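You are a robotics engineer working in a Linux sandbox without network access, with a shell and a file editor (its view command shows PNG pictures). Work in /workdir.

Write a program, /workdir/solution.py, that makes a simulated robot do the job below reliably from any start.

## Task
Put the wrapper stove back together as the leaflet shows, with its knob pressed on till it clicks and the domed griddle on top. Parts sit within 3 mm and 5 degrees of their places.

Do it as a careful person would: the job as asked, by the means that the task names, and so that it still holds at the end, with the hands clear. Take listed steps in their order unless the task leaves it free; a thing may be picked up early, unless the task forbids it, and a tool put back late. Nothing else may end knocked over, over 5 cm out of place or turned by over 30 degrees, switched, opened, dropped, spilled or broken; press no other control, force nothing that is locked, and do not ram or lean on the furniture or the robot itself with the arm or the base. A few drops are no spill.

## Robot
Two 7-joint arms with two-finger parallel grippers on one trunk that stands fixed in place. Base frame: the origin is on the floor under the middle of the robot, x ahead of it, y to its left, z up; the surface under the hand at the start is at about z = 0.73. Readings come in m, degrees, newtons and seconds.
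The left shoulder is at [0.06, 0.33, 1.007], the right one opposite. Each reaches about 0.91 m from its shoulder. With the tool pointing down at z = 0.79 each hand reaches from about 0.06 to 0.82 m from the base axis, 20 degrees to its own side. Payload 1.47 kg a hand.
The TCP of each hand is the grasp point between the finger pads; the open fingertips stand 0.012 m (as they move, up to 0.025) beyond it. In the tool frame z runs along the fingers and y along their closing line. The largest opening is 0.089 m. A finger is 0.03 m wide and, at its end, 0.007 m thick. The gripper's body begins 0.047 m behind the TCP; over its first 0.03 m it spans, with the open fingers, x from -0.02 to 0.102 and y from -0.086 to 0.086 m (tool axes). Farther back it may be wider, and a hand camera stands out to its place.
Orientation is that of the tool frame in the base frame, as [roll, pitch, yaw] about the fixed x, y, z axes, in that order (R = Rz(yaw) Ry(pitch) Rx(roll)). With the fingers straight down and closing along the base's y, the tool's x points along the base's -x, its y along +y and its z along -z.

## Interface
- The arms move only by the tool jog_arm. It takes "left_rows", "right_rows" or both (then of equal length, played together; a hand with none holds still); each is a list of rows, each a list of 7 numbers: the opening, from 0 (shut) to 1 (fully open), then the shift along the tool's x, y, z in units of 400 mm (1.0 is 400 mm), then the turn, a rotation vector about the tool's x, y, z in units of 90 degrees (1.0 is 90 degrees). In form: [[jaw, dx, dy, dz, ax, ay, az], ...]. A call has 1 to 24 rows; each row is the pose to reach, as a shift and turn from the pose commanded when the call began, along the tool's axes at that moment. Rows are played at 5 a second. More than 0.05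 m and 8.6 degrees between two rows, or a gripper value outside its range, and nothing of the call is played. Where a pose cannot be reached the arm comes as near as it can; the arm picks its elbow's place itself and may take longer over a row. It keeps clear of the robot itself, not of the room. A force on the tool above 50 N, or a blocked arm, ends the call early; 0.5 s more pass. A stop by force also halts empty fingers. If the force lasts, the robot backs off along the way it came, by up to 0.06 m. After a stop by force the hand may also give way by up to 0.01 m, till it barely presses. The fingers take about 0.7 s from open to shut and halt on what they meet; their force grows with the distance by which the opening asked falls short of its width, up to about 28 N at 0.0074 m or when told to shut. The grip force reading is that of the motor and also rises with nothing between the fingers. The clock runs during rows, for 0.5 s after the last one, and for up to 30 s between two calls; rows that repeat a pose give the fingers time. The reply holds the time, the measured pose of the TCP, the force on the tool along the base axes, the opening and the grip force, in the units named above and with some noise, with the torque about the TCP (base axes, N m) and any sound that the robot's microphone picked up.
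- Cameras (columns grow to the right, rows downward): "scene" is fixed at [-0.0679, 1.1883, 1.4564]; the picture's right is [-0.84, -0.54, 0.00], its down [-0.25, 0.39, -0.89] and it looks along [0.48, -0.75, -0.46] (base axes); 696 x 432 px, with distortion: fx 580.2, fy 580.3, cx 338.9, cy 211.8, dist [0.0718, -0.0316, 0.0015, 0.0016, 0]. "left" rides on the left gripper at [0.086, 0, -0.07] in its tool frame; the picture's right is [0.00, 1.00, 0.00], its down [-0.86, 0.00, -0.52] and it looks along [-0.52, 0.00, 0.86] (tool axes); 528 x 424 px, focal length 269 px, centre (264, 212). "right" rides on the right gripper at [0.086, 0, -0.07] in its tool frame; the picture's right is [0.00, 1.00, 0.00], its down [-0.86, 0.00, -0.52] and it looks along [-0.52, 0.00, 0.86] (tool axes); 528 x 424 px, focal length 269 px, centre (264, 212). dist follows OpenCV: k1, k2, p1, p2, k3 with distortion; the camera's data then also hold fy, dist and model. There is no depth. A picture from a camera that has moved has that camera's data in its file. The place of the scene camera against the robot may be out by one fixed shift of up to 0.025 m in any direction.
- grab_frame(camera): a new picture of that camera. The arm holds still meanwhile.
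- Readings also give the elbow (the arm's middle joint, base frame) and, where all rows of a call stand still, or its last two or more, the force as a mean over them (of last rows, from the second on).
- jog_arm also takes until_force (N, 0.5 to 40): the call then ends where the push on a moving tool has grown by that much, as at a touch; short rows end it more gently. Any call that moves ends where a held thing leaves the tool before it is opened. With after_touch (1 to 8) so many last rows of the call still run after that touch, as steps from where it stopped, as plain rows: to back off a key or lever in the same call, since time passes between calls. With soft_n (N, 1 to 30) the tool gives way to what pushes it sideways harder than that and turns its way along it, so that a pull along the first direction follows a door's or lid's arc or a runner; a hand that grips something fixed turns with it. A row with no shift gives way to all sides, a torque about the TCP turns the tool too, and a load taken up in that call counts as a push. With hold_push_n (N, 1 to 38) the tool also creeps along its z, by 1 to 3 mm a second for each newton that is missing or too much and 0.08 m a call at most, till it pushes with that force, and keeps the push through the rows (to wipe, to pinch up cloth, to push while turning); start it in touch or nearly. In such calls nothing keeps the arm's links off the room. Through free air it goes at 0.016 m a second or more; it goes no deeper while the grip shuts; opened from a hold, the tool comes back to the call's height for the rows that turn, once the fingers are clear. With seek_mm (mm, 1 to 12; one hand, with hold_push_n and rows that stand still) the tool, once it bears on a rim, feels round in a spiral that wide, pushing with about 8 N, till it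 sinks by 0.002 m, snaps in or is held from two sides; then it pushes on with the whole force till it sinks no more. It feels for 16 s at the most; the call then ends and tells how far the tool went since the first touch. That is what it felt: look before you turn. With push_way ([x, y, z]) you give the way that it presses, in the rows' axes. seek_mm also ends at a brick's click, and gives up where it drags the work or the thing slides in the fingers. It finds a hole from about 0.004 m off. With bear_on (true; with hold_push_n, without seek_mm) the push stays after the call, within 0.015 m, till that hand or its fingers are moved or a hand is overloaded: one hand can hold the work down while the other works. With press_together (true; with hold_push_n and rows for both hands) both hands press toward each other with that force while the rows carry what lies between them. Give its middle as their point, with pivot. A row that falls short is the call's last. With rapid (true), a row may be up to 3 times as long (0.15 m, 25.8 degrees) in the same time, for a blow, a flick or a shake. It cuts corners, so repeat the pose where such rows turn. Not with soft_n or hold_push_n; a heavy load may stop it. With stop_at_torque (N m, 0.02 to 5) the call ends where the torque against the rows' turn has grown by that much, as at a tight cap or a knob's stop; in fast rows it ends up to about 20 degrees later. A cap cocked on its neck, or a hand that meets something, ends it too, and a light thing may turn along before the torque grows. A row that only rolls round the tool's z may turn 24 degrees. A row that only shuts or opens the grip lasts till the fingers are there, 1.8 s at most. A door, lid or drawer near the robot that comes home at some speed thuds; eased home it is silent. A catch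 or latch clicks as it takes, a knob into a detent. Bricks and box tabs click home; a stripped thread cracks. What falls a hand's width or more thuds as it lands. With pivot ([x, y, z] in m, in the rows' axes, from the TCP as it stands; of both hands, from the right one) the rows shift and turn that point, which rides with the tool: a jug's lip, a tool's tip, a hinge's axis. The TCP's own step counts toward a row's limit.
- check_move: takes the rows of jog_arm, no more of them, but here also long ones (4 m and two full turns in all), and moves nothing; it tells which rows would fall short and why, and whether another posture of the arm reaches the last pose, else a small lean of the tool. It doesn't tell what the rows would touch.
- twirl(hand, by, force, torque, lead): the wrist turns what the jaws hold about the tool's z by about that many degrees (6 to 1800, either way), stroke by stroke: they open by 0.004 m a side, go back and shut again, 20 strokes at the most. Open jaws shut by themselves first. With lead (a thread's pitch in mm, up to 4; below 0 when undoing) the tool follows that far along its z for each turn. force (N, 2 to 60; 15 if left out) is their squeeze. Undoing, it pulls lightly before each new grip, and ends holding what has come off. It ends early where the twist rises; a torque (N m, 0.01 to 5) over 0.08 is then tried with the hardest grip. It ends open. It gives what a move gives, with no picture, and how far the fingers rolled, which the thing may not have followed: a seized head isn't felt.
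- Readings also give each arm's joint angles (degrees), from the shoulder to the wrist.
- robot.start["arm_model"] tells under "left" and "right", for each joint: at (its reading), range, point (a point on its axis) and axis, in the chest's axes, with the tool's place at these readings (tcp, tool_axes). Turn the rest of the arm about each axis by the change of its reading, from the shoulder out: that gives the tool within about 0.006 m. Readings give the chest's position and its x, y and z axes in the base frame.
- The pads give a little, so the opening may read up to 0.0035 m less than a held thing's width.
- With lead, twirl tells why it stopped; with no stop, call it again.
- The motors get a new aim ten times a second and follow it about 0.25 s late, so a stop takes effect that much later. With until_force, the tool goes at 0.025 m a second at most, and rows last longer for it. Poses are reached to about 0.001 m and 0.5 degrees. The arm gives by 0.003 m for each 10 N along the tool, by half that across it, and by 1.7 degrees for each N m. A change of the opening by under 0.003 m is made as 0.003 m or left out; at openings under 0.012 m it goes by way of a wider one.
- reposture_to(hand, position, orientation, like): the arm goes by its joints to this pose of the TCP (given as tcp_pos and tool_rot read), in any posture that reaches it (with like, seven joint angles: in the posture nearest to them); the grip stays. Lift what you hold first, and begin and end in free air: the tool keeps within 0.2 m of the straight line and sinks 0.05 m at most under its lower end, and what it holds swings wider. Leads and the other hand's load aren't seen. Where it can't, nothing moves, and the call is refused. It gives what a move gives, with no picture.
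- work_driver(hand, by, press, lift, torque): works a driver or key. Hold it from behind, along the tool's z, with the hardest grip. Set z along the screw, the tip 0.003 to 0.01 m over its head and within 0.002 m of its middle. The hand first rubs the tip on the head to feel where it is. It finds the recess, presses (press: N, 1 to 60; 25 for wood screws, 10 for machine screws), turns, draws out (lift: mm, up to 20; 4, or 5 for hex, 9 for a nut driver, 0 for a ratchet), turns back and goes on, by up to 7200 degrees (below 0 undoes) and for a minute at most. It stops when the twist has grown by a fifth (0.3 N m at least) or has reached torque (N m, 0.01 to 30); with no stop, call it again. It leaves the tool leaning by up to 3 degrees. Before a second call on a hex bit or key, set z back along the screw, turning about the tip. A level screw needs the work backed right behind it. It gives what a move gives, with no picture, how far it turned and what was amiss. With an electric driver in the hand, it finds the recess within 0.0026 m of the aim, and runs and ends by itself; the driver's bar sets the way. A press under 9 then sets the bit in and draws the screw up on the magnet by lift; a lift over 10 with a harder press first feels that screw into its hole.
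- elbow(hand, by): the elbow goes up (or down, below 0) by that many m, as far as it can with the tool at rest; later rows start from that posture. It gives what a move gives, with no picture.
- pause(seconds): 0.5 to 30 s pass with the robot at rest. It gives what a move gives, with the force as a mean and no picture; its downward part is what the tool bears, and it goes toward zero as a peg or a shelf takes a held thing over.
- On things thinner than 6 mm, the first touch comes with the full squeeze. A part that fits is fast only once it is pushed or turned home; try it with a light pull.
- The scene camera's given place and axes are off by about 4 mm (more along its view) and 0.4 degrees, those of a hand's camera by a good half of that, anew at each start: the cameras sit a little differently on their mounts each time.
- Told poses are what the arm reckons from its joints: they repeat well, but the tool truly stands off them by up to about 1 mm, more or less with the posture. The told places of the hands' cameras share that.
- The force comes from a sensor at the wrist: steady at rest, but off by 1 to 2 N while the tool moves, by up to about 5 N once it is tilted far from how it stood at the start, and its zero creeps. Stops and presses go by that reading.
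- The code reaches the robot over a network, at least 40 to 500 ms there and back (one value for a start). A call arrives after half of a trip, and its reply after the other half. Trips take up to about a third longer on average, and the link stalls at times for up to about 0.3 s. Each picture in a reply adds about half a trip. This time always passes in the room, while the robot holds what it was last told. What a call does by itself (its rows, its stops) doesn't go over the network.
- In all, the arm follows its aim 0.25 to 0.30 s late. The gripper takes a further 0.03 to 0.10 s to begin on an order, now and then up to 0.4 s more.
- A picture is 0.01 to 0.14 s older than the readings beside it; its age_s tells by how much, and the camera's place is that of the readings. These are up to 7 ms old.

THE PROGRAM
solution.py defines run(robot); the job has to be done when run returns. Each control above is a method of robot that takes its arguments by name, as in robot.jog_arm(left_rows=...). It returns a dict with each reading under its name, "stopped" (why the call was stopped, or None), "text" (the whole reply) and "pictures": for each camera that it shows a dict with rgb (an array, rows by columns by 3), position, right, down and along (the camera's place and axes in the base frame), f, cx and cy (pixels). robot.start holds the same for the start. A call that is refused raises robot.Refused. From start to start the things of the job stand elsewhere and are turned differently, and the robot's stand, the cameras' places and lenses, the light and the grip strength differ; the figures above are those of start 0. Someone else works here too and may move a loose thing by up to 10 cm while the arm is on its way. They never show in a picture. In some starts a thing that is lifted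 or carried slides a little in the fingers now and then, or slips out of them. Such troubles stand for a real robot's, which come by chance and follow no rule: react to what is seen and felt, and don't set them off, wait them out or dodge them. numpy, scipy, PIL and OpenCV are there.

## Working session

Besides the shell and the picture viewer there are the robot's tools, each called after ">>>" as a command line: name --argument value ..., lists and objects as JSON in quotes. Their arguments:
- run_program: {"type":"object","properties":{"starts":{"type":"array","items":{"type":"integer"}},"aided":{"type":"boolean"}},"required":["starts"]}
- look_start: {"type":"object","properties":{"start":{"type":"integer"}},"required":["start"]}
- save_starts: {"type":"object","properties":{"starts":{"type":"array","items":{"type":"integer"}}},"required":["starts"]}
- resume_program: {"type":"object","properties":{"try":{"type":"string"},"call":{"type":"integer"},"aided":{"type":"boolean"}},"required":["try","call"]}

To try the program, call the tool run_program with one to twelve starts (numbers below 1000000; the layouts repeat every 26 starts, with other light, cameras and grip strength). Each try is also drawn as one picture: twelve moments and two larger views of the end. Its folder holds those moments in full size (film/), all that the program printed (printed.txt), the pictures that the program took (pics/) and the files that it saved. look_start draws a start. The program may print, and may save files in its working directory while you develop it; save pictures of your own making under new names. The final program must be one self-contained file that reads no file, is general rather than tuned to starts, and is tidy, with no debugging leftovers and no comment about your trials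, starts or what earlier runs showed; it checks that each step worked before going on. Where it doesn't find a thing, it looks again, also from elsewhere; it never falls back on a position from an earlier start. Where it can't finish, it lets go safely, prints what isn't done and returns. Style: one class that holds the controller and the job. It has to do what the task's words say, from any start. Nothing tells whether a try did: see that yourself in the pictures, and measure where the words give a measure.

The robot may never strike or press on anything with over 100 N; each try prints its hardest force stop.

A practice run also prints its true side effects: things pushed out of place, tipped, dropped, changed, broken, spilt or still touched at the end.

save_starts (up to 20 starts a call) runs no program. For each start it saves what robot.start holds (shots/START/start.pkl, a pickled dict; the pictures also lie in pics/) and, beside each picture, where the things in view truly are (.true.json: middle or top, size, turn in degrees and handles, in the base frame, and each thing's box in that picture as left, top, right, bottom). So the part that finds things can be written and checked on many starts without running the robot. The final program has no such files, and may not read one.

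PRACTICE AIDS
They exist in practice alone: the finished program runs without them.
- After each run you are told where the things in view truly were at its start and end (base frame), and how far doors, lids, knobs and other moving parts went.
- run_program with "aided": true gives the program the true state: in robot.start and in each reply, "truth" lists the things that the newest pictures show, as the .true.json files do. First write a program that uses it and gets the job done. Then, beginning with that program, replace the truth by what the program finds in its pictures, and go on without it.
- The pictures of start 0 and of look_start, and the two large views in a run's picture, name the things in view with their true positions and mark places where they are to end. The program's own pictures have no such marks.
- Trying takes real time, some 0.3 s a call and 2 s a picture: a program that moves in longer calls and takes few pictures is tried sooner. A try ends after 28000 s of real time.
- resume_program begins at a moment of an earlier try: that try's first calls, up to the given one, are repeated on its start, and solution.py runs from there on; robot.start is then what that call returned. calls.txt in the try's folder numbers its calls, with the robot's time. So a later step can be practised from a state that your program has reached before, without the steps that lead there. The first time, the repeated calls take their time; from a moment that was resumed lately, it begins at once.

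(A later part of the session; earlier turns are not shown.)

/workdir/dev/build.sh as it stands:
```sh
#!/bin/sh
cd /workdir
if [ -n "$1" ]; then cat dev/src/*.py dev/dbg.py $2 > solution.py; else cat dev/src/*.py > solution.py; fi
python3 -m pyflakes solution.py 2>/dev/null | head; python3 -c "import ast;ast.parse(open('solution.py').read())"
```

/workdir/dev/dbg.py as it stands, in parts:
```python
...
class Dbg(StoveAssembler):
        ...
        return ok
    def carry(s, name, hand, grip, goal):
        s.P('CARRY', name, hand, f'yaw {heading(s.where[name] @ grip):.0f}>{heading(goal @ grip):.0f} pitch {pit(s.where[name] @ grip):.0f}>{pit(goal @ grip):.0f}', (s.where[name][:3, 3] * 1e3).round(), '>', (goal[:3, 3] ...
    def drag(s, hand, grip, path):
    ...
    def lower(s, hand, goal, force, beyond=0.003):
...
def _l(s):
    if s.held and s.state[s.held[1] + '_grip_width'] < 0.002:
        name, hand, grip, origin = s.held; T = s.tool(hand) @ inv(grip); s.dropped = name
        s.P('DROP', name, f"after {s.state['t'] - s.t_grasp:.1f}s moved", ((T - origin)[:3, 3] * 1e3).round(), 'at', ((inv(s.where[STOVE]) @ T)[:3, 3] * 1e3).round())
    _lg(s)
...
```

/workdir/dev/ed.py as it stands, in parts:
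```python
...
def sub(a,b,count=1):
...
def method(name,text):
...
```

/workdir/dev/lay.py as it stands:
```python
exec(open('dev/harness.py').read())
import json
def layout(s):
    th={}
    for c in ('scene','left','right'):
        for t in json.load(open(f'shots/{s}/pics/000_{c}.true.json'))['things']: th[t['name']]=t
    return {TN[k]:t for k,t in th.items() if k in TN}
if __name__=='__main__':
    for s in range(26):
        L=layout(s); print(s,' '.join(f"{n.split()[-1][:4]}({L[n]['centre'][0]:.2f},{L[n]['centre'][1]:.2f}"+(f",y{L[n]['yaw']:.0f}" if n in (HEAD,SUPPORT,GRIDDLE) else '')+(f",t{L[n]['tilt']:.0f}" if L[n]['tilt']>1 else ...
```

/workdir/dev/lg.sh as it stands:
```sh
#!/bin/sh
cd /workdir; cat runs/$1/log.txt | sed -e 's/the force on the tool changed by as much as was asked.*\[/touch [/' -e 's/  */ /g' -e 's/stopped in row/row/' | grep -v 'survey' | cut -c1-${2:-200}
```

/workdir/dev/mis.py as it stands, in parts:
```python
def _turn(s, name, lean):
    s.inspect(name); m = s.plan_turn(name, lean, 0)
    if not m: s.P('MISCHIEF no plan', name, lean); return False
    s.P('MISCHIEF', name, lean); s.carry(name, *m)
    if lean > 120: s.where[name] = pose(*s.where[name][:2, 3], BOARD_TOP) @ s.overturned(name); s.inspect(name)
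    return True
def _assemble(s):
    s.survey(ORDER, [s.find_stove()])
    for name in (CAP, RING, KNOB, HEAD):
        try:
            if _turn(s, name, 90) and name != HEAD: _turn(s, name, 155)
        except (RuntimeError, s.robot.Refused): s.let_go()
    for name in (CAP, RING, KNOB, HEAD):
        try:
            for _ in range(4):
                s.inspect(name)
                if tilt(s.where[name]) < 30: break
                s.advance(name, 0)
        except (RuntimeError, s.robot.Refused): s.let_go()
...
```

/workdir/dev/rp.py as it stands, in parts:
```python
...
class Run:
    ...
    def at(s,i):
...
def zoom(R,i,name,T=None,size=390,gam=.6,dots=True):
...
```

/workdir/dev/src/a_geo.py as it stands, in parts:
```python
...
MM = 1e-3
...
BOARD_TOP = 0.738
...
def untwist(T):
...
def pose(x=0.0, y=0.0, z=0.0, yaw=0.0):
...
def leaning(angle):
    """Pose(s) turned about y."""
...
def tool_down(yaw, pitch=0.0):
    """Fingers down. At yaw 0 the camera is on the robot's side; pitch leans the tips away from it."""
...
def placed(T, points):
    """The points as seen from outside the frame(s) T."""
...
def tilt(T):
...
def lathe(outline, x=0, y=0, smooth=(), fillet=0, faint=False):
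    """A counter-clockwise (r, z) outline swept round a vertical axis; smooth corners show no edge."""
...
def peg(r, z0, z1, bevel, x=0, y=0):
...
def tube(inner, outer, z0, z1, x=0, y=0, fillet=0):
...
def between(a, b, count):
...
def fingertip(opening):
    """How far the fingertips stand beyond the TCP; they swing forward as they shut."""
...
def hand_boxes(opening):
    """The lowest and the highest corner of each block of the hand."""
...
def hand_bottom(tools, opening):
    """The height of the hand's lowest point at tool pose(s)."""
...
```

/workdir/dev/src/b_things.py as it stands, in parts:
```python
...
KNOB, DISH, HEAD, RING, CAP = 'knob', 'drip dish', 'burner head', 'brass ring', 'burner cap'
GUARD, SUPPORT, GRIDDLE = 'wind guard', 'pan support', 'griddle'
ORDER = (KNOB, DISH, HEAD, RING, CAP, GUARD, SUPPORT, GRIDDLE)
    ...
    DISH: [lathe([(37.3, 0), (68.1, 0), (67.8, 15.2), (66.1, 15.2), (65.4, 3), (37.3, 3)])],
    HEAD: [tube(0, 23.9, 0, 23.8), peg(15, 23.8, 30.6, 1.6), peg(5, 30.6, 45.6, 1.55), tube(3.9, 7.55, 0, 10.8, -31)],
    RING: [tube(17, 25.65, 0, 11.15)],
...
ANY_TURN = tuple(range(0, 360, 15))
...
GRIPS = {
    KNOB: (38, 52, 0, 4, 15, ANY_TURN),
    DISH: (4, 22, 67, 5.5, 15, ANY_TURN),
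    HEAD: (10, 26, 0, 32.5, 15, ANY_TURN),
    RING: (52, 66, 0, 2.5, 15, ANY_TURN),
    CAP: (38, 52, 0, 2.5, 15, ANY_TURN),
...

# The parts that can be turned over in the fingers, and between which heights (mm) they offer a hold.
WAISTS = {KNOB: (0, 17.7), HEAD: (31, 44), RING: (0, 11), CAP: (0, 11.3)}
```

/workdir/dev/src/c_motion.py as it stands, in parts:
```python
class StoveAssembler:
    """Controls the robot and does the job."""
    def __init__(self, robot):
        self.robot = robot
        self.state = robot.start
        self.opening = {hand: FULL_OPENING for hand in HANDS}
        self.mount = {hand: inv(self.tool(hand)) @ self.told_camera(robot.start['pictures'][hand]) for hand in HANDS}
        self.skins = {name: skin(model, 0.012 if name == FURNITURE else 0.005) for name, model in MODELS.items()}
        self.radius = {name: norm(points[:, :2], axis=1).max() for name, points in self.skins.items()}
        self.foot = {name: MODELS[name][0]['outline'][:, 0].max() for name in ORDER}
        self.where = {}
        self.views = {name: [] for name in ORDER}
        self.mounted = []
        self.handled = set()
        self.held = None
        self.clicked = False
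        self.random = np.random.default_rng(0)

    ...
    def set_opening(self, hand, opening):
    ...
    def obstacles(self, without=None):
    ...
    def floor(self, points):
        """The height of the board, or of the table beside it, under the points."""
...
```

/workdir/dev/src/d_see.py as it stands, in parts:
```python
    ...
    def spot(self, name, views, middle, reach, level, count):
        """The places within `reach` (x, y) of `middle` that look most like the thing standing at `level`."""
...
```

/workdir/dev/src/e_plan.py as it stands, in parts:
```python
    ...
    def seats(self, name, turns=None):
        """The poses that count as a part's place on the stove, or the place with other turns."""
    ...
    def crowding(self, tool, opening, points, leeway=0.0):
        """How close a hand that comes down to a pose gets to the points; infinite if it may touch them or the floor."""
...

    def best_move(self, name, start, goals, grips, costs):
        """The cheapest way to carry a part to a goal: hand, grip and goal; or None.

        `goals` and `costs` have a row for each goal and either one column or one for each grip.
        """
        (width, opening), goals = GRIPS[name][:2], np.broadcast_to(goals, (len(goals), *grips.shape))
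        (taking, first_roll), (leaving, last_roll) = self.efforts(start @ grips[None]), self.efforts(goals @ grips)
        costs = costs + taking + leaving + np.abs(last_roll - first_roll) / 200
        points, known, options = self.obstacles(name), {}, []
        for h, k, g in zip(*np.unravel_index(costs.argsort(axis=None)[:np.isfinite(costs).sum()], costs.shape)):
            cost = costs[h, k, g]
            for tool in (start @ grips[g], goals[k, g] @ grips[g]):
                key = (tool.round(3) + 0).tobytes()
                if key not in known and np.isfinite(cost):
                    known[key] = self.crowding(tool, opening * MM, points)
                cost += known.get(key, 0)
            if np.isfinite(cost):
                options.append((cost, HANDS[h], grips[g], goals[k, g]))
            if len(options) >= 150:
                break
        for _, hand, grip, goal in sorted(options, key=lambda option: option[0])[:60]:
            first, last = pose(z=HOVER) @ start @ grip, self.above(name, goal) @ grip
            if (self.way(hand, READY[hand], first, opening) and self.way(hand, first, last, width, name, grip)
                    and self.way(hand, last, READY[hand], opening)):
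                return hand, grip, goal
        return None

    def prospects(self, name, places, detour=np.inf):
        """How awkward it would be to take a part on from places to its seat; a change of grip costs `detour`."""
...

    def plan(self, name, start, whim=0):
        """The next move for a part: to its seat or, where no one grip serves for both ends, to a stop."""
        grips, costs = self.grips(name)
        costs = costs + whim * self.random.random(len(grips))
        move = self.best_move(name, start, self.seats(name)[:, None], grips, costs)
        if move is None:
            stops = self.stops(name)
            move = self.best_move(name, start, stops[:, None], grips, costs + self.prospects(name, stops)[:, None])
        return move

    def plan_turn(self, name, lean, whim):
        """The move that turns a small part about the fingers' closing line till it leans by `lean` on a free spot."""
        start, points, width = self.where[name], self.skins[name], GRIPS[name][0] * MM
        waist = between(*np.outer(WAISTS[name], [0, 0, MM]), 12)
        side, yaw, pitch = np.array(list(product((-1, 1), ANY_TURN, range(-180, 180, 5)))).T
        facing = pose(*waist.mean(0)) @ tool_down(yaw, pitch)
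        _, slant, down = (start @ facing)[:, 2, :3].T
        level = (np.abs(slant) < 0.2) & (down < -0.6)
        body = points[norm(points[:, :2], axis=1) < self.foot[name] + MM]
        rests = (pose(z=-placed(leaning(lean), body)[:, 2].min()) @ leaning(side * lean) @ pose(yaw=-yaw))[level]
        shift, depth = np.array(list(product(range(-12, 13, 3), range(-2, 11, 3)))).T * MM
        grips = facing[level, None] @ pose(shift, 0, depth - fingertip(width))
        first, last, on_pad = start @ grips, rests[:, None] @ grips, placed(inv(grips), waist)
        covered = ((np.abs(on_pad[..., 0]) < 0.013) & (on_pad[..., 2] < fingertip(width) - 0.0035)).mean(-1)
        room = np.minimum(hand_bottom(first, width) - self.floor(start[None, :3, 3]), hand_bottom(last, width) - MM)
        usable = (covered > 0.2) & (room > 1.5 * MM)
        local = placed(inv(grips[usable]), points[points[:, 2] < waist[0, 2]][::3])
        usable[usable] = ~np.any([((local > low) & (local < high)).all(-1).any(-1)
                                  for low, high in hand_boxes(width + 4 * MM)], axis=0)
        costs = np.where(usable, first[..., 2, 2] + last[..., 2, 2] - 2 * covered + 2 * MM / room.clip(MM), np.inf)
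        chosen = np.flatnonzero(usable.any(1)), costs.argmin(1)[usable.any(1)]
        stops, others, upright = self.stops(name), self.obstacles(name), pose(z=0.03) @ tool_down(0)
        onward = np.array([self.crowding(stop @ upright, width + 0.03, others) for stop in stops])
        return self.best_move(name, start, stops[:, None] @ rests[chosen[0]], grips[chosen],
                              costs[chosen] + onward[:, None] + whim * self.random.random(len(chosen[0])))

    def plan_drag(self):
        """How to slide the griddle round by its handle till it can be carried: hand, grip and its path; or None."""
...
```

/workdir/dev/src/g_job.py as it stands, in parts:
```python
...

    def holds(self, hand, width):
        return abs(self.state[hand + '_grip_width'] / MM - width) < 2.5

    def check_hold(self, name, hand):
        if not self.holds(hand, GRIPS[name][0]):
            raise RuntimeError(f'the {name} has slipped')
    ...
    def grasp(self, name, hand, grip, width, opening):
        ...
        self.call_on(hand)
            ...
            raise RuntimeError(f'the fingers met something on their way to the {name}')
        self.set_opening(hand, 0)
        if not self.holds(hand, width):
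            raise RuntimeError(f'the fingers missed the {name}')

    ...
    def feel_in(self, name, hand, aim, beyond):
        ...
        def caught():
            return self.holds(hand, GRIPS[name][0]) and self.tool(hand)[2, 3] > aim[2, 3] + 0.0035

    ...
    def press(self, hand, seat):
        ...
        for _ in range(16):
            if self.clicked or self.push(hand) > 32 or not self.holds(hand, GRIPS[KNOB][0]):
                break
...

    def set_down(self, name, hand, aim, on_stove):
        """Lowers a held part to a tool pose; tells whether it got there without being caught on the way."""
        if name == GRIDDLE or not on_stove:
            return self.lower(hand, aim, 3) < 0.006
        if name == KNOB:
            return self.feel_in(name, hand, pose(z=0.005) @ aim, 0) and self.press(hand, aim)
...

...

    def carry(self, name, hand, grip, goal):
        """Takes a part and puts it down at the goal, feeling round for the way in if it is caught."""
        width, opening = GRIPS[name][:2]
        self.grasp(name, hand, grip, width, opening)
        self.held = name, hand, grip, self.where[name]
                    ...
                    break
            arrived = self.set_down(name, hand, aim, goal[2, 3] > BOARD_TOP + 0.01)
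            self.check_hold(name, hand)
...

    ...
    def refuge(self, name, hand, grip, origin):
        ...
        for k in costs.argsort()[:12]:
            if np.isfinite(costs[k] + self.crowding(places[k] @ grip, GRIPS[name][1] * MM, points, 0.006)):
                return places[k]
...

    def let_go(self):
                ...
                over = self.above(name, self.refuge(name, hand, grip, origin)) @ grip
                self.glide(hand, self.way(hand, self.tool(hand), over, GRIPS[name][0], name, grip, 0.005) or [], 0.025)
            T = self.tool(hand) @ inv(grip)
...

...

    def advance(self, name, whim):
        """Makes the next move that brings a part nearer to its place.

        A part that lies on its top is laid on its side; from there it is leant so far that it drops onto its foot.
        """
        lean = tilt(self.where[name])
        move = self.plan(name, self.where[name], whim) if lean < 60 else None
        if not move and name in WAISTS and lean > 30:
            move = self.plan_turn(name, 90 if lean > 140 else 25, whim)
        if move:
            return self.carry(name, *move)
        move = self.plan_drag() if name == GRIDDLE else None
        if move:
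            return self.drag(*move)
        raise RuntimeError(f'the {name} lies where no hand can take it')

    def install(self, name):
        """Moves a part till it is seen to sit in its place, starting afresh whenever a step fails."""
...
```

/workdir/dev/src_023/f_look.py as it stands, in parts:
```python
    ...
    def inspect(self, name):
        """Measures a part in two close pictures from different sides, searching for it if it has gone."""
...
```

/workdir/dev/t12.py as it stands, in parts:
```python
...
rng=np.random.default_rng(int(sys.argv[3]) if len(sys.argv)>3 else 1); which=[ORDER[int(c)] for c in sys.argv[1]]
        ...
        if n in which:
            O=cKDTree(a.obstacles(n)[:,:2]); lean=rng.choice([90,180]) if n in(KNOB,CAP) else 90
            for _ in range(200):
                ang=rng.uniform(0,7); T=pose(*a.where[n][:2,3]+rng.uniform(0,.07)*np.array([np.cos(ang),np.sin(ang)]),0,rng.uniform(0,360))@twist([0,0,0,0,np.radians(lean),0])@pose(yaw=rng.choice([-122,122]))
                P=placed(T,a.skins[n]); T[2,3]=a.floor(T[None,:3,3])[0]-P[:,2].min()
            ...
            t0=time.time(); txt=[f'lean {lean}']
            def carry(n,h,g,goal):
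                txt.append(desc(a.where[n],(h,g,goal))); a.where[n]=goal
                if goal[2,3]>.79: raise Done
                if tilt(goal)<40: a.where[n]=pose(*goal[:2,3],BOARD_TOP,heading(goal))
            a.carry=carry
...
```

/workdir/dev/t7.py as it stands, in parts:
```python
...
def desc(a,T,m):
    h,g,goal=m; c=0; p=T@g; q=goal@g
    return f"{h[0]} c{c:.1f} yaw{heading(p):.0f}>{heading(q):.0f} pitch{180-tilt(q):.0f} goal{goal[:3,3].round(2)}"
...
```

```bash
cd /workdir && dev/lg.sh 027_start4 150 | grep -v "lower gap 0\.\| call .*touch"; echo; dev/lg.sh 027_start5 150 | grep -v "lower gap 0\.\| call .*touch"
```

```text
[30 t104 p9] see burner cap right True sc 0.90 col 0.68 tilt 0 z 738.1 err [ 0.5 -0. 0.1 0. 0. ]
[32 t108 p10] see burner cap right True sc 0.90 col 0.56 tilt 0 z 738.4 err [ 0.3 -0.1 0.4 0. 0. ]
[32 t108 p10] MISCHIEF no plan burner cap 90
[34 t112 p11] see brass ring right True sc 0.83 col 0.87 tilt 0 z 738.0 err [ 0.2 -0.2 0.5 0. 0. ]
[36 t117 p12] see brass ring right True sc 0.85 col 0.87 tilt 0 z 738.0 err [ 0.1 -0.3 0.5 0. 0. ]
[36 t117 p12] MISCHIEF brass ring 90
[36 t117 p12] CARRY brass ring right yaw 60>60 pitch 35>-55 [ 598. -271. 738.] > [ 458. -473. 764.]
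[40 t130 p13] see brass ring right True sc 0.81 col 0.73 tilt 0 z 738.6 err [ 0.2 -0.2 1.1 0. 0. ]
[43 t138 p13] lower gap -0.5 xy [0.4 0.1] F [-1.0, 0.4, 0.4] w 0.0659
 call 45 row 5 (right hand): the held thing left the tool; the commanded pose is now the measured one []
[45 t141 p13] DROP brass ring after 1.6s moved [-1. 0. 34.] at [ -41. -157. 34.]
[45 t141 p13] LETGO RuntimeError: the right arm was held up: row 5 (right hand): the held thing left the tool; the commanded pose is now the measured 
[49 t148 p14] LANDED brass ring [ -40. -158. 5.] tilt 0
[49 t148 p14] see knob right True sc 0.81 col 0.67 tilt 0 z 738.1 err [0.9 0.4 0.1 0. 0. ]
[51 t152 p15] see knob right True sc 0.72 col 0.72 tilt 0 z 738.4 err [0.6 0.2 0.4 0. 0. ]
[51 t152 p15] MISCHIEF knob 90
[51 t152 p15] CARRY knob right yaw 60>90 pitch 35>-55 [ 472. -303. 738.] > [ 548. -433. 757.]
[54 t162 p16] see knob right True sc 0.79 col 0.67 tilt 0 z 738.5 err [0.8 0.1 0.5 0. 0. ]
[57 t168 p16] lower gap -0.2 xy [ 0.1 -0.5] F [-1.1, 0.2, 0.4] w 0.0519
[62 t178 p17] held knob slide [-0.6 0.2 -0. ] [ 0.5 0.3 -0.3] sc 0.63/0.00 err [ 0.4 0.3 -0.2 0.2 0. ] stove [ 0.5 -0.2 0. 0. -0. ] rel [-0.1 0.5]
[65 t187 p17] lower gap -0.1 xy [0.1 0.3] F [-0.2, 0.0, -0.3] w 0.0379
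[79 t203 p17] press True 2.7:-0 0.5:-0 -0.1:2 -0.2:7 -0.3:11 -0.5:15 -0.8:19 -3.5:19 -3.6:24 -3.6:28 -3.6:31 -3.7:36 -3.3:9 -3.2:4 [1.7, -1.0, 3.5]
[83 t210 p18] see knob right True sc 0.76 col 0.73 tilt 90 z 756.8 err [ 0.6 -0. -0.2 -0.1 0. ]
[85 t215 p19] see knob right True sc 0.68 col 0.58 tilt 90 z 757.4 err [ 0.6 -0.2 0.4 -0.3 0. ]
[85 t215 p19] MISCHIEF knob 155
[85 t215 p19] CARRY knob right yaw 89>120 pitch 20>-45 [ 547. -433. 757.] > [ 548. -433. 762.]
[88 t223 p20] see knob right True sc 0.83 col 0.69 tilt 90 z 757.3 err [ 0.6 -0.2 0.4 -0.4 0. ]
[91 t229 p20] lower gap -0.5 xy [0.6 0.9] F [-0.5, 0.2, 0.0] w 0.0524
[96 t238 p21] held knob slide [ 0.3 0.1 -0.3] [ 0.1 -0.4 0.1] sc 0.82/0.00 err [ 0. 0.9 -0.6 -1.2 0. ] stove [ 0.5 -0.2 0. 0. -0. ] rel [-0.5 1.1]
[99 t247 p21] press True [-0.9, -0.3, -0.6]
[103 t254 p22] see knob right True sc 0.84 col 0.71 tilt 180 z 758.0 err [ 0.1 0.2 -0. -0. 0. ]
[105 t258 p23] see knob right True sc 0.84 col 0.62 tilt 180 z 758.1 err [ 0. 0.1 0.1 -0. 0. ]
[107 t262 p24] see burner head right True sc 0.65 col 0.99 tilt 0 z 738.0 err [-0.6 -0.4 0. 0. -0.1]
[109 t267 p25] see burner head right True sc 0.54 col 0.99 tilt 0 z 738.3 err [-0.3 -0.2 0.3 0. -0.4]
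[109 t267 p25] MISCHIEF burner head 90
[109 t267 p25] CARRY burner head right yaw -150>-60 pitch -50>40 [ 710. -298. 738.] > [ 478. -313. 762.]
[114 t288 p26] see burner head right True sc 0.74 col 0.94 tilt 0 z 738.3 err [-0.4 -0.4 0.3 0. -0.2]
[123 t310 p27] held burner head slide [-0.2 0. 0.2] [-0. 0.1 -0.2] sc 0.60/0.69 err [-0.1 0.8 0.3 -0. 0.1] stove [ 1.2 0.1 0.4 0. -0. ] rel [-1.4 0.7]
[130 t326 p28] see burner cap right True sc 0.90 col 0.63 tilt 0 z 738.0 err [ 0.6 -0.5 0. 0. 0. ]
[132 t331 p29] see burner cap right True sc 0.90 col 0.55 tilt 0 z 738.4 err [ 0.3 -0.5 0.4 0. 0. ]
[134 t334 p30] see brass ring right True sc 0.86 col 0.85 tilt 0 z 738.0 err [ 0.2 -0.2 0.5 0. 0. ]
[137 t340 p31] see brass ring right True sc 0.84 col 0.87 tilt 0 z 738.3 err [ 0.4 -0.1 0.8 0. 0. ]
[139 t344 p32] see knob right True sc 0.85 col 0.69 tilt 180 z 758.0 err [-0.1 0.5 0. -0. 0. ]
[141 t349 p33] see knob right True sc 0.83 col 0.62 tilt 180 z 758.2 err [-0. 0.3 0.2 -0. 0. ]
[141 t349 p33] CARRY knob right yaw -120>-60 pitch -50>40 [ 543. -425. 758.] > [ 458. -473. 757.]
[145 t361 p34] see knob right True sc 0.83 col 0.74 tilt 180 z 758.1 err [-0.1 -0. 0.1 -0. 0. ]
[148 t368 p34] lower gap -0.1 xy [-0.3 0.1] F [-1.2, 0.2, 0.7] w 0.0519
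[157 t390 p35] held knob slide [-0.2 -0.1 0.9] [-0.3 -9.3 -0.4] sc 0.77/0.00 err [-0.2 0.2 1.6 -4.2 0. ] stove [ 0.5 -0.2 0. 0. -0. ] rel [-0.8 0.4]
[159 t392 p36] held knob slide [-0.2 -0.1 0.3] [-0.1 -0.3 -0.1] sc 0.77/0.00 err [ 0.7 -0.3 0.9 -4.4 0. ] stove [ 0.5 -0.2 0. 0. -0. ] rel [ 0.2 -0. ]
[162 t401 p36] lower gap -0.8 xy [-0.7 0.2] F [-1.0, 0.2, 0.0] w 0.0368
[162 t401 p36] press True [-1.0, 0.2, 0.0]
[166 t407 p37] see knob right True sc 0.77 col 0.71 tilt 90 z 756.5 err [ 0.5 -0.7 -0.6 0.1 0. ]
[168 t412 p38] see knob right True sc 0.63 col 0.56 tilt 90 z 757.5 err [ 0.3 -0.4 0.6 -0.2 0. ]
[168 t412 p38] CARRY knob right yaw 119>120 pitch 20>-45 [ 457. -473. 758.] > [ 548. -433. 746.]
[171 t420 p39] see knob right True sc 0.75 col 0.75 tilt 90 z 757.2 err [ 0.3 -0.5 0.2 -0.3 0. ]
[174 t427 p39] lower gap -0.5 xy [0.5 0.1] F [-0.6, 0.3, 0.4] w 0.0519
[179 t435 p40] held knob slide [-1.2 -0.1 -0.3] [-0.3 0.5 -0.9] sc 0.77/0.00 err [ 0.2 0.1 0.3 -0.4 0. ] stove [ 0.5 -0.2 0. 0. -0. ] rel [-0.3 0.3]
[186 t451 p41] see knob right True sc 0.79 col 0.70 tilt 0 z 738.0 err [ 0.4 -0.4 0. 0. 0. ]
[188 t456 p42] see knob right True sc 0.74 col 0.68 tilt 0 z 738.1 err [ 0.1 -0.5 0.1 0. 0. ]
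[190 t460 p43] see burner head right True sc 0.54 col 0.99 tilt 91 z 763.0 err [ -2.4 -1.8 -6.3 0.8 175. ]
[192 t465 p44] see burner head right True sc 0.54 col 0.94 tilt 90 z 762.5 err [ 2.1 1.3 -12.8 0. 179.8]
[192 t465 p44] CARRY burner head right yaw -60>-120 pitch 10>-55 [ 480. -313. 762.] > [ 478. -373. 748.]
[196 t477 p45] see burner head right True sc 0.54 col 0.93 tilt 90 z 762.3 err [ 2.3 1.5 -13. -0.1 179.8]
[205 t496 p46] held burner head slide [-1.1 0. -0.4] [ 0. 1.1 -1. ] sc 0.56/0.73 err [ 8.5 9. -4.3 0. -139.4] stove [ 0.7 -0.5 0.3 0. -0.1] rel [7.8 9
[212 t513 p47] see burner head right False sc 0.08 col 0.97 tilt 25 z 748.0 err [ 14.8 21. 4.8 25. -136.4]
[212 t513 p47] seek burner head True [ 28.8 137.2 71.8 116.5 -132. ]
[214 t545 p48] see burner head right True sc 0.44 col 0.64 tilt 112 z 849.7 err [ 22.5 142. 79.5 112.2 -130.7]
[216 t550 p49] see burner head right False sc 0.03 col 0.30 tilt 112 z 849.7 err [ 22.5 142. 79.5 112.2 -130.7]
[216 t550 p49] seek burner head True [ 0.2 -0.5 0. 0. 0. ]
[218 t558 p50] see burner head right True sc 0.63 col 0.99 tilt 0 z 738.1 err [ 0.2 -0.4 0.1 0. 0.3]
[220 t564 p51] see burner head right True sc 0.60 col 0.99 tilt 0 z 738.4 err [ 0.5 -0.6 0.4 0. 0.3]
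[220 t564 p51] END 151.834866832

[30 t106 p9] see burner cap right True sc 0.90 col 0.69 tilt 0 z 738.2 err [ 0.2 -0.1 0.2 0. 0. ]
[32 t111 p10] see burner cap right True sc 0.89 col 0.82 tilt 0 z 738.5 err [0.1 0. 0.5 0. 0. ]
[32 t111 p10] MISCHIEF no plan burner cap 90
[34 t115 p11] see brass ring right True sc 0.82 col 0.86 tilt 0 z 738.0 err [ 0.1 -0.1 0.5 0. 0. ]
[36 t119 p12] see brass ring right True sc 0.85 col 0.83 tilt 0 z 738.1 err [-0. -0.2 0.6 0. 0. ]
[36 t119 p12] MISCHIEF brass ring 90
[36 t119 p12] CARRY brass ring right yaw 44>120 pitch 25>-65 [ 557. -391. 738.] > [428. 37. 764.]
[41 t141 p13] see brass ring right True sc 0.87 col 0.75 tilt 0 z 738.4 err [ 0.1 -0.2 0.9 0. 0. ]
[51 t162 p14] held brass ring slide [0.1 0. 0.8] [ 0.1 0.2 -0.1] sc 0.76/0.69 err [ 0.3 -0.2 -0.2 -0.3 0. ] stove [-0.3 0. 0.3 0.1 0. ] rel [ 0.6 -0.2
[54 t171 p14] lower gap -0.2 xy [-0.4 -0.1] F [-0.3, 0.5, 1.2] w 0.0517
[59 t180 p15] see brass ring right True sc 0.77 col 0.74 tilt 90 z 763.5 err [ 0.8 0.2 -0.5 0.1 0. ]
[61 t184 p16] see brass ring right True sc 0.68 col 0.61 tilt 90 z 763.3 err [ 0.7 0.2 -0.7 0.1 0. ]
[61 t184 p16] MISCHIEF brass ring 155
[61 t184 p16] CARRY brass ring right yaw -60>0 pitch -30>35 [425. 35. 763.] > [408. 17. 759.]
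[65 t195 p17] see brass ring right True sc 0.67 col 0.77 tilt 90 z 764.0 err [0.8 0. 0. 0. 0. ]
[68 t202 p17] lower gap -0.1 xy [ 0.3 -0.2] F [0.4, 0.3, -0.3] w 0.0661
 call 70 row 6 (right hand): the held thing left the tool; the commanded pose is now the measured one []
[70 t205 p17] LETGO RuntimeError: the right arm was held up: row 6 (right hand): the held thing left the tool; the commanded pose is now the measured 
[75 t215 p18] see knob right True sc 0.84 col 0.82 tilt 0 z 738.1 err [ 0.5 -0.1 0.1 0. 0. ]
[77 t219 p19] see knob right True sc 0.74 col 0.80 tilt 0 z 738.4 err [ 0.2 -0.1 0.4 0. 0. ]
[77 t219 p19] MISCHIEF knob 90
[77 t219 p19] CARRY knob right yaw -60>-60 pitch 35>-55 [ 385. -216. 738.] > [498. 157. 757.]
[80 t230 p20] see knob right True sc 0.74 col 0.71 tilt 0 z 738.3 err [ 0. -0.2 0.3 0. 0. ]
[83 t236 p20] lower gap -0.1 xy [0.5 0.2] F [0.0, 0.1, 0.7] w 0.052
[89 t249 p21] held knob slide [-0.4 -0.1 -0. ] [-0.1 -0.1 0.1] sc 0.62/0.00 err [ 0.4 -0.1 0.4 0.8 0. ] stove [ 0. -0.1 0. 0. 0. ] rel [ 0.4 -0. ]
[92 t258 p21] lower gap -0.5 xy [-1. 0.2] F [0.6, 0.8, -0.2] w 0.038
[113 t281 p21] press True 3.6:-0 1.9:-0 0.3:2 0.3:6 0.2:9 0.1:12 -0.0:15 -0.0:18 0.1:20 0.1:23 -0.4:25 -3.1:21 -3.1:24 -3.2:28 -3.3:31 -3.4:35 -3.1:16
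[120 t296 p22] see knob left True sc 0.56 col 0.73 tilt 90 z 754.0 err [ 0.1 0.4 -3.1 0.1 0. ]
[122 t301 p23] see knob left True sc 0.60 col 0.66 tilt 91 z 755.9 err [-0.5 -0.1 -1.2 0.5 0. ]
[122 t301 p23] MISCHIEF knob 155
[122 t301 p23] CARRY knob left yaw -60>-120 pitch 9>-55 [501. 161. 756.] > [428. 157. 762.]
[126 t311 p24] see knob left True sc 0.82 col 0.70 tilt 90 z 755.8 err [-0.4 -0.1 -1.2 0. 0. ]
[129 t317 p24] lower gap -0.4 xy [-0.3 -0.1] F [0.1, 0.3, 0.0] w 0.052
[135 t328 p25] held knob slide [-0.4 -0. -0.1] [ 0. -1.3 0.1] sc 0.82/0.00 err [ 1. 0.6 -1.2 -1.1 0. ] stove [ 0. -0.1 0. 0. 0. ] rel [1. 0.7]
[138 t337 p25] press True [0.4, 0.1, 0.4]
[142 t344 p26] see knob left True sc 0.85 col 0.70 tilt 180 z 757.9 err [-0.2 0.4 -0.1 -0. 0. ]
[144 t348 p27] see knob left True sc 0.81 col 0.72 tilt 180 z 757.7 err [-0.1 0.2 -0.3 -0. 0. ]
[150 t362 p28] see burner head right True sc 0.64 col 0.99 tilt 0 z 738.1 err [-0.2 0. 0.1 0. 0.3]
[152 t367 p29] see burner head right True sc 0.65 col 0.99 tilt 0 z 738.4 err [-0.3 0.3 0.4 0. 0.3]
[152 t367 p29] MISCHIEF burner head 90
[152 t367 p29] CARRY burner head right yaw 121>30 pitch -50>40 [ 638. -407. 738.] > [ 498. -363. 762.]
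[157 t384 p30] see burner head right True sc 0.69 col 0.98 tilt 0 z 738.4 err [-0.3 0.5 0.4 0. 0.1]
 call 165 row 9 (right hand): the held thing left the tool; the commanded pose is now the measured one ['heard: thud']
[165 t405 p30] DROP burner head after 10.3s moved [-138. 43. 141.] at [ -88. -201. 142.]
[165 t405 p30] LETGO RuntimeError: the right arm was held up: row 9 (right hand): the held thing left the tool; the commanded pose is now the measured
[170 t413 p31] LANDED burner head [-121. -271. 14.] tilt 133
[170 t413 p31] see burner cap right True sc 0.89 col 0.82 tilt 0 z 738.2 err [ 0.6 -0. 0.2 0. 0. ]
[173 t418 p32] see burner cap right True sc 0.88 col 0.76 tilt 0 z 738.6 err [ 0.3 -0. 0.6 0. 0. ]
[176 t425 p33] see brass ring right False sc -0.01 col 0.27 tilt 0 z 738.0 err [ 11.1 -2. -20.5 -90. 0. ]
[176 t425 p33] seek brass ring True [-0.1 0.5 -0.1 0.1 0. ]
[178 t443 p34] see brass ring right True sc 0.76 col 0.76 tilt 90 z 763.5 err [-0.1 0.7 -0.5 -0. 0. ]
[180 t447 p35] see brass ring right True sc 0.62 col 0.66 tilt 90 z 764.8 err [ 0.1 0.3 0.9 -0.4 0. ]
[180 t447 p35] CARRY brass ring right yaw 119>60 pitch -35>30 [417. 33. 765.] > [ 428. -423. 749.]
[183 t456 p36] see brass ring right True sc 0.68 col 0.47 tilt 90 z 764.7 err [ 0.1 0.3 0.8 -0.3 0. ]
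 call 188 row 7 (right hand): the held thing left the tool; the commanded pose is now the measured one []
[188 t466 p36] LETGO RuntimeError: the right arm was held up: row 7 (right hand): the held thing left the tool; the commanded pose is now the measured
[198 t488 p37] see knob left True sc 0.84 col 0.65 tilt 180 z 757.9 err [-0.3 -0.5 -0.1 -0. 0. ]
[200 t492 p38] see knob left True sc 0.83 col 0.68 tilt 180 z 757.6 err [-0.1 -0.1 -0.4 -0. 0. ]
[200 t492 p38] CARRY knob left yaw -135>30 pitch -50>40 [423. 147. 758.] > [408. 137. 757.]
[204 t506 p39] see knob left True sc 0.84 col 0.64 tilt 180 z 757.9 err [ 0.5 1. -0.1 -0. 0. ]
[207 t512 p39] lower gap -0.2 xy [ 0.2 -0.5] F [0.1, -0.2, 0.6] w 0.052
[216 t532 p40] held knob slide [0.3 0.7 1.5] [ 2.3 -5.4 3. ] sc 0.72/0.00 err [ 2.6 0.6 -0.7 -6.4 0. ] stove [ 0. -0.1 0. 0. 0. ] rel [2.6 0.7]
[218 t534 p41] held knob slide [-0.3 -0.1 -0.4] [-0.2 2.1 -0.3] sc 0.72/0.00 err [ 1.4 0.3 -1.2 -4.7 0. ] stove [ 0. -0.1 0. 0. 0. ] rel [1.4 0.4]
[221 t543 p41] lower gap -0.0 xy [ 0.1 -0.3] F [-0.1, -0.1, 0.3] w 0.0376
[221 t543 p41] press True [-0.1, -0.1, 0.3]
[226 t551 p42] see knob left True sc 0.80 col 0.77 tilt 90 z 754.6 err [ 0.5 0.2 -2.5 0.1 0. ]
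[228 t556 p43] see knob left True sc 0.67 col 0.58 tilt 90 z 756.2 err [ 0.1 -0. -0.8 -0.3 0. ]
[228 t556 p43] CARRY knob left yaw -147>-120 pitch 15>-50 [405. 135. 756.] > [428. 157. 746.]
[231 t564 p44] see knob left True sc 0.70 col 0.67 tilt 90 z 755.9 err [ 0.1 -0.1 -1. -0.3 0. ]
[239 t579 p45] held knob slide [-0.1 -0.1 1.3] [-0. -0.4 -0.1] sc 0.73/0.00 err [1.1 1.4 0. 0.2 0. ] stove [ 0. -0.1 0. 0. 0. ] rel [1.1 1.5]
[242 t589 p45] lower gap -0.6 xy [-1.3 -0.8] F [-0.2, 0.0, 0.9] w 0.0373
[246 t595 p46] see knob left True sc 0.81 col 0.69 tilt 0 z 737.9 err [ 0. 0.2 -0.1 0. 0. ]
[248 t600 p47] see knob left True sc 0.75 col 0.75 tilt 0 z 737.9 err [ 0.1 0.2 -0.1 0. 0. ]
[253 t611 p48] see burner head right False sc -0.00 col 0.43 tilt 0 z 738.0 err [ 37. 74.2 10. -133. -87.9]
[253 t611 p48] seek burner head True [ 44. 167.6 137.2 -53.1 -58.5]
[255 t643 p49] see burner head right False sc 0.13 col 0.56 tilt 80 z 886.4 err [ 44. 167.6 137.2 -53.1 -58.5]
[255 t643 p49] seek burner head True [ 96.1 255. 127.8 22.6 172.1]
[257 t676 p50] see burner head right False sc -0.02 col 0.23 tilt 156 z 899.7 err [ 96.1 255. 127.8 22.6 172.1]
[257 t676 p50] seek burner head True [104. 272.9 128.8 36. -32. ]
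[259 t707 p51] see burner head right True sc 0.56 col 0.47 tilt 163 z 900.1 err [105.8 280. 129.3 29.9 -34.6]
[261 t713 p52] see burner head right False sc -0.04 col 0.84 tilt 163 z 900.1 err [105.8 280. 129.3 29.9 -34.6]
[261 t713 p52] seek burner head False 
[286 t801 p60] LETGO RuntimeError: the burner head is not to be found
[288 t835 p60] END 433.789184607
```

```bash
cd /workdir && python3 - <<'E'
import sys; sys.path.insert(0,'dev')
from ed import *
sub("self.set_down(name, hand, aim, goal[2, 3] > BOARD_TOP + 0.01)","self.set_down(name, hand, aim, goal[2, 3] > BOARD_TOP + 0.05)")
E
cat > /tmp/a.py <<'E'
exec(open('dev/rp.py').read())
np.set_printoptions(precision=1,suppress=True)
R=Run('027_start5'); a=R.a; ims=[]
for i,j,n,lean in ((16,17,RING,155),(35,36,RING,25),(29,30,HEAD,90),(43,44,KNOB,25)):
    R.at(j); a.where[n]=[e for e in R.ev if e[0]=='see' and e[2]==i][0][5]
    h,g,goal=a.plan_turn(n,lean,0); w=GRIPS[n][0]*MM
    P=placed(inv(g),np.outer(WAISTS[n],[0,0,MM])); print(n,'x',P[:,0]*1e3,'y',P[:,1]*1e3,'behind tip',(fingertip(w)-P[:,2])*1e3,'slant',(a.where[n]@g)[2,1])
for i,n in ((17,RING),(18,RING),(31,HEAD),(48,HEAD)):
    t=R.rec[i]['truth'].get(n); print(i,t)
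    if t: ims.append(zoom(R,i,n,pose(*t['centre'][:2],.738),size=300,dots=False,gam=.9))
cv2.imwrite('/tmp/a.png',np.hstack(ims))
E
python3 /tmp/a.py; sed -n 68,73p runs/027_start5/calls.txt;  ls runs/027_start5/film
```

```text
brass ring x [ 1.2 10.8] y [-0. -0.] behind tip [9.8 4.2] slant -7.71112110529329e-06
brass ring x [10.5  1.5] y [-0.  0.] behind tip [ 3.8 10.2] slant -0.058042036514227326
burner head x [-14.  -4.] y [0. 0.] behind tip [-0.2  8.2] slant -3.707619537654096e-05
knob x [-14.5   2.5] y [-0. -0.] behind tip [4.7 9.3] slant -0.002320561371529772
17 {'name': 'brass flame ring', 'centre': [0.422, 0.04, 0.764], 'size': [0.052, 0.052, 0.011], 'yaw': 30.0, 'tilt': 90, 'foot_top_z': [0.728, 0.8]}
18 {'name': 'brass flame ring', 'centre': [0.414, 0.037, 0.764], 'size': [0.052, 0.052, 0.011], 'yaw': 29.0, 'tilt': 90, 'foot_top_z': [0.728, 0.8]}
31 {'name': 'burner head', 'centre': [0.467, -0.434, 0.752], 'size': [0.048, 0.063, 0.046], 'yaw': -150.0, 'tilt': 133, 'foot_top_z': [0.707, 0.796]}
48 {'name': 'burner head', 'centre': [0.469, -0.434, 0.751], 'size': [0.048, 0.063, 0.046], 'yaw': -151.0, 'tilt': 133, 'foot_top_z': [0.708, 0.795]}
68 201.9 s jog_arm
69 203.8 s jog_arm
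70 205.4 s jog_arm
71 207.7 s jog_arm
72 209.4 s jog_arm
73 211.5 s jog_arm
00_0s.png
01_33s.png
02_61s.png
03_115s.png
04_157s.png
05_200s.png
06_264s.png
07_327s.png
08_411s.png
09_524s.png
10_707s.png
11_835s.png
```

View /tmp/a.png

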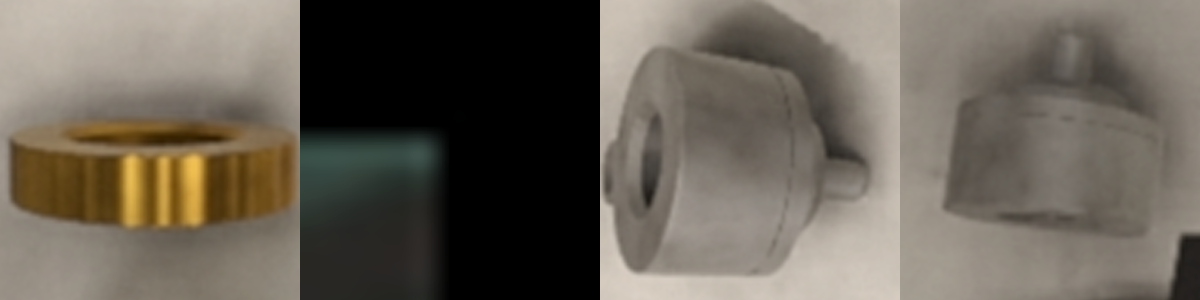

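```bash
cd /workdir && python3 - <<'E'
import sys; sys.path.insert(0,'dev')
from ed import *
sub('''# The parts that can be turned over in the fingers, and between which heights (mm) they offer a hold.
WAISTS = {KNOB: (0, 17.7), HEAD: (31, 44), RING: (0, 11), CAP: (0, 11.3)}''','''# How the small parts are taken to turn them over (mm): width, opening, and the heights between which they are so wide.
WAISTS = {KNOB: (38, 52, 0, 17.7), HEAD: (48, 62, 0, 23.8), RING: (52, 66, 0, 11), CAP: (38, 52, 0, 11.3)}''')
sub("HEAD: [tube(0, 23.9, 0, 23.8), peg(15, 23.8, 30.6, 1.6), peg(5, 30.6, 45.6, 1.55), tube(3.9, 7.55, 0, 10.8, -31)],",
"""HEAD: [lathe([(0, 17), (10.3, 17), (10.3, 0), (23.9, 0), (23.9, 23.8), (0, 23.8)], smooth=(1,)),
           peg(15, 23.8, 30.6, 1.6), peg(5, 30.6, 45.6, 1.55), tube(3.9, 7.55, 0, 10.8, -31)],""")
method('plan_turn','''    def plan_turn(self, name, lean, whim):
        """The move that turns a small part about the fingers' closing line till it leans by `lean` on a free spot."""
        start, points, (width, opening, low, high) = self.where[name], self.skins[name], np.multiply(WAISTS[name], MM)
        side, yaw, pitch = np.array(list(product((-1, 1), ANY_TURN, range(-180, 180, 5)))).T
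        facing = pose(z=(low + high) / 2) @ tool_down(yaw, pitch)
        steep = (np.abs((start @ facing)[:, 2, 1]) < 0.2) & ((start @ facing)[:, 2, 2] < -0.6)
        rests = (leaning(side * lean) @ pose(yaw=-yaw))[steep]
        rests[:, 2, 3] = -(rests[:, 2, :3] @ points.T).min(1)
        shift, depth = np.array(list(product(range(-15, 16, 3), range(-2, 17, 3)))).T * MM
        grips = facing[steep, None] @ pose(shift, 0, depth - fingertip(width))
        first, last = start @ grips, rests[:, None] @ grips
        room = np.minimum(hand_bottom(first, width) - self.floor(start[None, :3, 3]), hand_bottom(last, width) - MM)
        waist = placed(inv(grips), between(np.array([0, 0, low]), [0, 0, high], 12))
        hold = np.minimum(fingertip(width) - 0.002 - waist[..., 2], 0.015 - np.abs(waist[..., 0])).clip(0, 0.008).sum(-1)
        usable = (hold > 0.01) & (room > 1.5 * MM)
        eye = placed(inv(grips[usable]), points[norm(points[:, :2], axis=1) > width / 2 + MM])
        usable[usable] = ~np.any([((eye > a - 0.002) & (eye < b + 0.002)).all(-1).any(-1)
                                  for a, b in hand_boxes(width)], axis=0)
        costs = np.where(usable, first[..., 2, 2] + last[..., 2, 2] - hold / 0.025 + 2 * MM / room.clip(MM), np.inf)
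        chosen = np.flatnonzero(usable.any(1)), costs.argmin(1)[usable.any(1)]
        stops, others = self.stops(name), self.obstacles(name)
        onward = np.array([self.crowding(stop @ pose(z=0.03) @ tool_down(0), opening + 0.016, others) for stop in stops])
        return self.best_move(name, start, stops[:, None] @ rests[chosen[0]], grips[chosen], WAISTS[name][:2],
                              costs[chosen] + onward[:, None] + whim * self.random.random(len(chosen[0])))
''')
sub('''    def best_move(self, name, start, goals, grips, costs):
        """The cheapest way to carry a part to a goal: hand, grip and goal; or None.

        `goals` and `costs` have a row for each goal and either one column or one for each grip.
        """
        (width, opening), goals = GRIPS[name][:2], np.broadcast_to''','''    def best_move(self, name, start, goals, grips, jaws, costs):
        """The cheapest way to carry a part to a goal: hand, grip, goal, width and opening (`jaws`); or None.

        `goals` and `costs` have a row for each goal and either one column or one for each grip.
        """
        (width, opening), goals = jaws, np.broadcast_to''')
sub("                return hand, grip, goal\n","                return hand, grip, goal, width, opening\n")
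method('plan','''    def plan(self, name, start, whim=0):
        """The next move for a part: to its seat or, where no one grip serves for both ends, to a stop."""
        (grips, costs), jaws = self.grips(name), GRIPS[name][:2]
        costs = costs + whim * self.random.random(len(grips))
        move = self.best_move(name, start, self.seats(name)[:, None], grips, jaws, costs)
        if move is None:
            stops = self.stops(name)
            costs = costs + self.prospects(name, stops)[:, None]
            move = self.best_move(name, start, stops[:, None], grips, jaws, costs)
        return move
''')
method('advance','''    def advance(self, name, whim):
        """Makes the next move that brings a part nearer to its place.

        A fallen part is leant back so far that it drops onto its foot; if it lies on its top, first onto its side.
        """
        lean = tilt(self.where[name])
        move = self.plan(name, self.where[name], whim) if lean < 60 else None
        for left in (25, 38, 90) if name in WAISTS else ():
            if not move and 5 < lean - left < 100:
                move = self.plan_turn(name, left, whim)
        if move:
            return self.carry(name, *move)
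        move = self.plan_drag() if name == GRIDDLE else None
        if move:
            return self.drag(*move)
        raise RuntimeError(f'the {name} lies where no hand can take it')
''')
sub('''    def holds(self, hand, width):
        return abs(self.state[hand + '_grip_width'] / MM - width) < 2.5

    def check_hold(self, name, hand):
        if not self.holds(hand, GRIPS[name][0]):''','''    def holds(self, hand):
        return abs(self.state[hand + '_grip_width'] / MM - self.width) < 2.5

    def check_hold(self, name, hand):
        if not self.holds(hand):''')
sub("""        self.set_opening(hand, 0)
        if not self.holds(hand, width):""","""        self.set_opening(hand, 0)
        self.width = width
        if not self.holds(hand):""")
sub("self.holds(hand, GRIPS[name][0]) and","self.holds(hand) and")
sub("self.holds(hand, GRIPS[KNOB][0])","self.holds(hand)")
sub("        self.held = None\n        self.clicked","        self.held = None\n        self.width = 0\n        self.clicked")
sub('''    def carry(self, name, hand, grip, goal):
        """Takes a part and puts it down at the goal, feeling round for the way in if it is caught."""
        width, opening = GRIPS[name][:2]
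''','''    def carry(self, name, hand, grip, goal, width, opening):
        """Takes a part and puts it down at the goal, feeling round for the way in if it is caught."""
''')
sub("places[k] @ grip, GRIPS[name][1] * MM, points","places[k] @ grip, (self.width + 16) * MM, points")
sub("over, GRIPS[name][0], name, grip, 0.005)","over, self.width, name, grip, 0.005)")
sub('''        if name == GRIDDLE or not on_stove:
            return self.lower(hand, aim, 3) < 0.006
''','''        if name == GRIDDLE or not on_stove:
            return self.lower(hand, aim, 3) < (0.006 if on_stove else 0.012)
''')
s=open('dev/dbg.py').read()
s=s.replace("def carry(s, name, hand, grip, goal):","def carry(s, name, hand, grip, goal, *j):").replace("super().carry(name, hand, grip, goal)","super().carry(name, hand, grip, goal, *j)")
s=s.replace("s.state[s.held[1] + '_grip_width'] < 0.002:","not s.holds(s.held[1]):").replace('''s.P('DROP', name, f"after''','''s.P('DROP', name, s.state[hand + '_grip_width'], f"after''')
open('dev/dbg.py','w').write(s)
s=open('dev/mis.py').read()
s=s.replace("s.inspect(name); m = s.plan_turn(name, lean, 0)","s.inspect(name); old = dict(WAISTS); WAISTS[CAP] = (38, 52, 0, 15 if lean == 90 else 11.3); m = s.plan_turn(name, lean, 0); WAISTS.update(old)")
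open('dev/mis.py','w').write(s)
s=open('dev/t12.py').read()
s=s.replace("def carry(n,h,g,goal):","def carry(n,h,g,goal,*j):").replace("lean=rng.choice([90,180]) if n in(KNOB,CAP) else 90","lean=rng.choice([90,180]) if n in(KNOB,CAP) else rng.choice([90,133]) if n==HEAD else 90").replace("if tilt(goal)<40","if tilt(goal)<42").replace("@pose(yaw=rng.choice([-122,122]))","@pose(yaw=rng.choice([-122,122])*(lean!=133))")
open('dev/t12.py','w').write(s)
E
sed -i 's/h,g,goal=m; c=0/h,g,goal=m[:3]; c=0/' dev/t7.py
(ulimit -v 2500000; V=1 timeout 550 python3 dev/t12.py 234 'range(4,9)')
```

```text
4 burner head 3.3s lean 90 | r y-18>-60 p-5>47 [ 48. -37.] | r y156>90 p0>0 [ 64. -11.]
4 brass ring 2.7s lean 90 | r y-62>-0 p-30>35 [46.  7.] | r y-2>-30 p0>0 [ 64. -11.]
4 burner cap 3.7s lean 90 | r y91>180 p15>-50 [46.  7.] | r y-103>-120 p0>0 [ 64. -11.]
5 burner head 5.7s lean 133 | r y73>90 p-18>25 [50. 10.] | l y90>30 p-30>35 [50. 10.] | r y-0>-30 p0>0 [ 59. -16.]
5 brass ring 2.3s lean 90 | r y-79>-120 p-10>-75 [ 43. -42.] | r y148>180 p0>0 [ 59. -16.]
5 burner cap 3.5s lean 90 | r y81>180 p20>-45 [41.  8.] | r y-152>180 p0>0 [ 59. -16.]
6 burner head 5.6s lean 133 | r y169>120 p3>-40 [ 43. -27.] | r y120>120 p20>-45 [ 43. -27.] | r y-75>-15 p0>0 [59. -1.]
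6 brass ring 2.7s lean 90 | r y-80>-60 p-45>20 [ 50. -27.] | r y152>180 p0>0 [59. -1.]
6 burner cap 2.8s lean 90 | l y10>30 p-0>-65 [43. 19.] | l y-103>-120 p0>0 [59. -1.]
7 burner head 7.8s lean 133 | r y117>150 p-11>-55 [48.  9.] | r y-30>-0 p-25>40 [48.  9.] | r y-29>-15 p0>0 [ 64. -11.]
7 brass ring 6.1s lean 90 | l y122>-120 p-5>-70 [46. 13.] | r y-148>180 p0>0 [ 64. -11.]
7 burner cap 7.7s lean 180 | r y-144>-90 p20>-70 [ 46. -35.] | r y90>30 p-25>40 [ 55. -37.] | r y-89>-60 p0>0 [ 64. -11.]
8 burner head 4.9s lean 133 | r y-111>-90 p-27>-70 [ 55. -27.] | r y90>60 p-30>35 [ 55. -21.] | r y150>90 p0>0 [64. -1.]
8 brass ring 2.7s lean 90 | r y128>120 p35>-30 [ 55. -33.] | r y167>-165 p-8>-8 [64. -1.]
8 burner cap 6.1s lean 180 | r y-23>-60 p20>-70 [ 48. -21.] | r y-60>-90 p-0>-65 [ 55. -27.] | r y165>180 p-8>-8 [64. -1.]
```

```bash
cd /workdir && sed -i 's/for name in (CAP, RING, KNOB, HEAD):/for name in (CAP, RING, HEAD):/' dev/mis.py && cat > dev/inj.py <<'E'
_jog = StoveAssembler.jog
def _j(s, hand, moves, **o):
    if not hasattr(s, 'rng'): s.rng = np.random.default_rng(int(abs(s.robot.start['left_tcp_pos'][0] * 1e4) + s.robot.start['pictures']['left']['rgb'].sum() % 100000)); s.due = {}
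    if s.held and not o and s.opening[hand] == 0 and s.held[0] in INJECT:
        name = s.held[0]; due = s.due.setdefault(name, s.state['t'] + s.rng.uniform(2, 13)); k = int(max(0, (due - s.state['t']) / 0.2))
        if k < len(moves):
            s.due[name] = np.inf; INJ = (list(moves) + [moves[-1]] * 3)[:min(k + 3, 24)]; scale = np.repeat([0.4, np.pi / 2], 3)
            rows = [[0.0 if i < k else min(1, (s.width + 12) / 89), *(untwist(m) / scale).tolist()] for i, m in enumerate(INJ)]
            s.state = s.robot.jog_arm(**{hand + '_rows': rows}); s.held, h = None, s.held; s.set_opening(hand, 0); s.held = h
            raise RuntimeError('injected')
    return _jog(s, hand, moves, **o)
def _j2(s, hand, moves, **o):
    if s.held and np.isinf(getattr(s, 'due', {}).get(s.held[0], 0)): return _jog(s, hand, moves, **o)
    return _j(s, hand, moves, **o)
Dbg.jog = _j2
INJECT = ORDER
E
dev/build.sh dbg dev/mis.py
```

```text
(no output)
```

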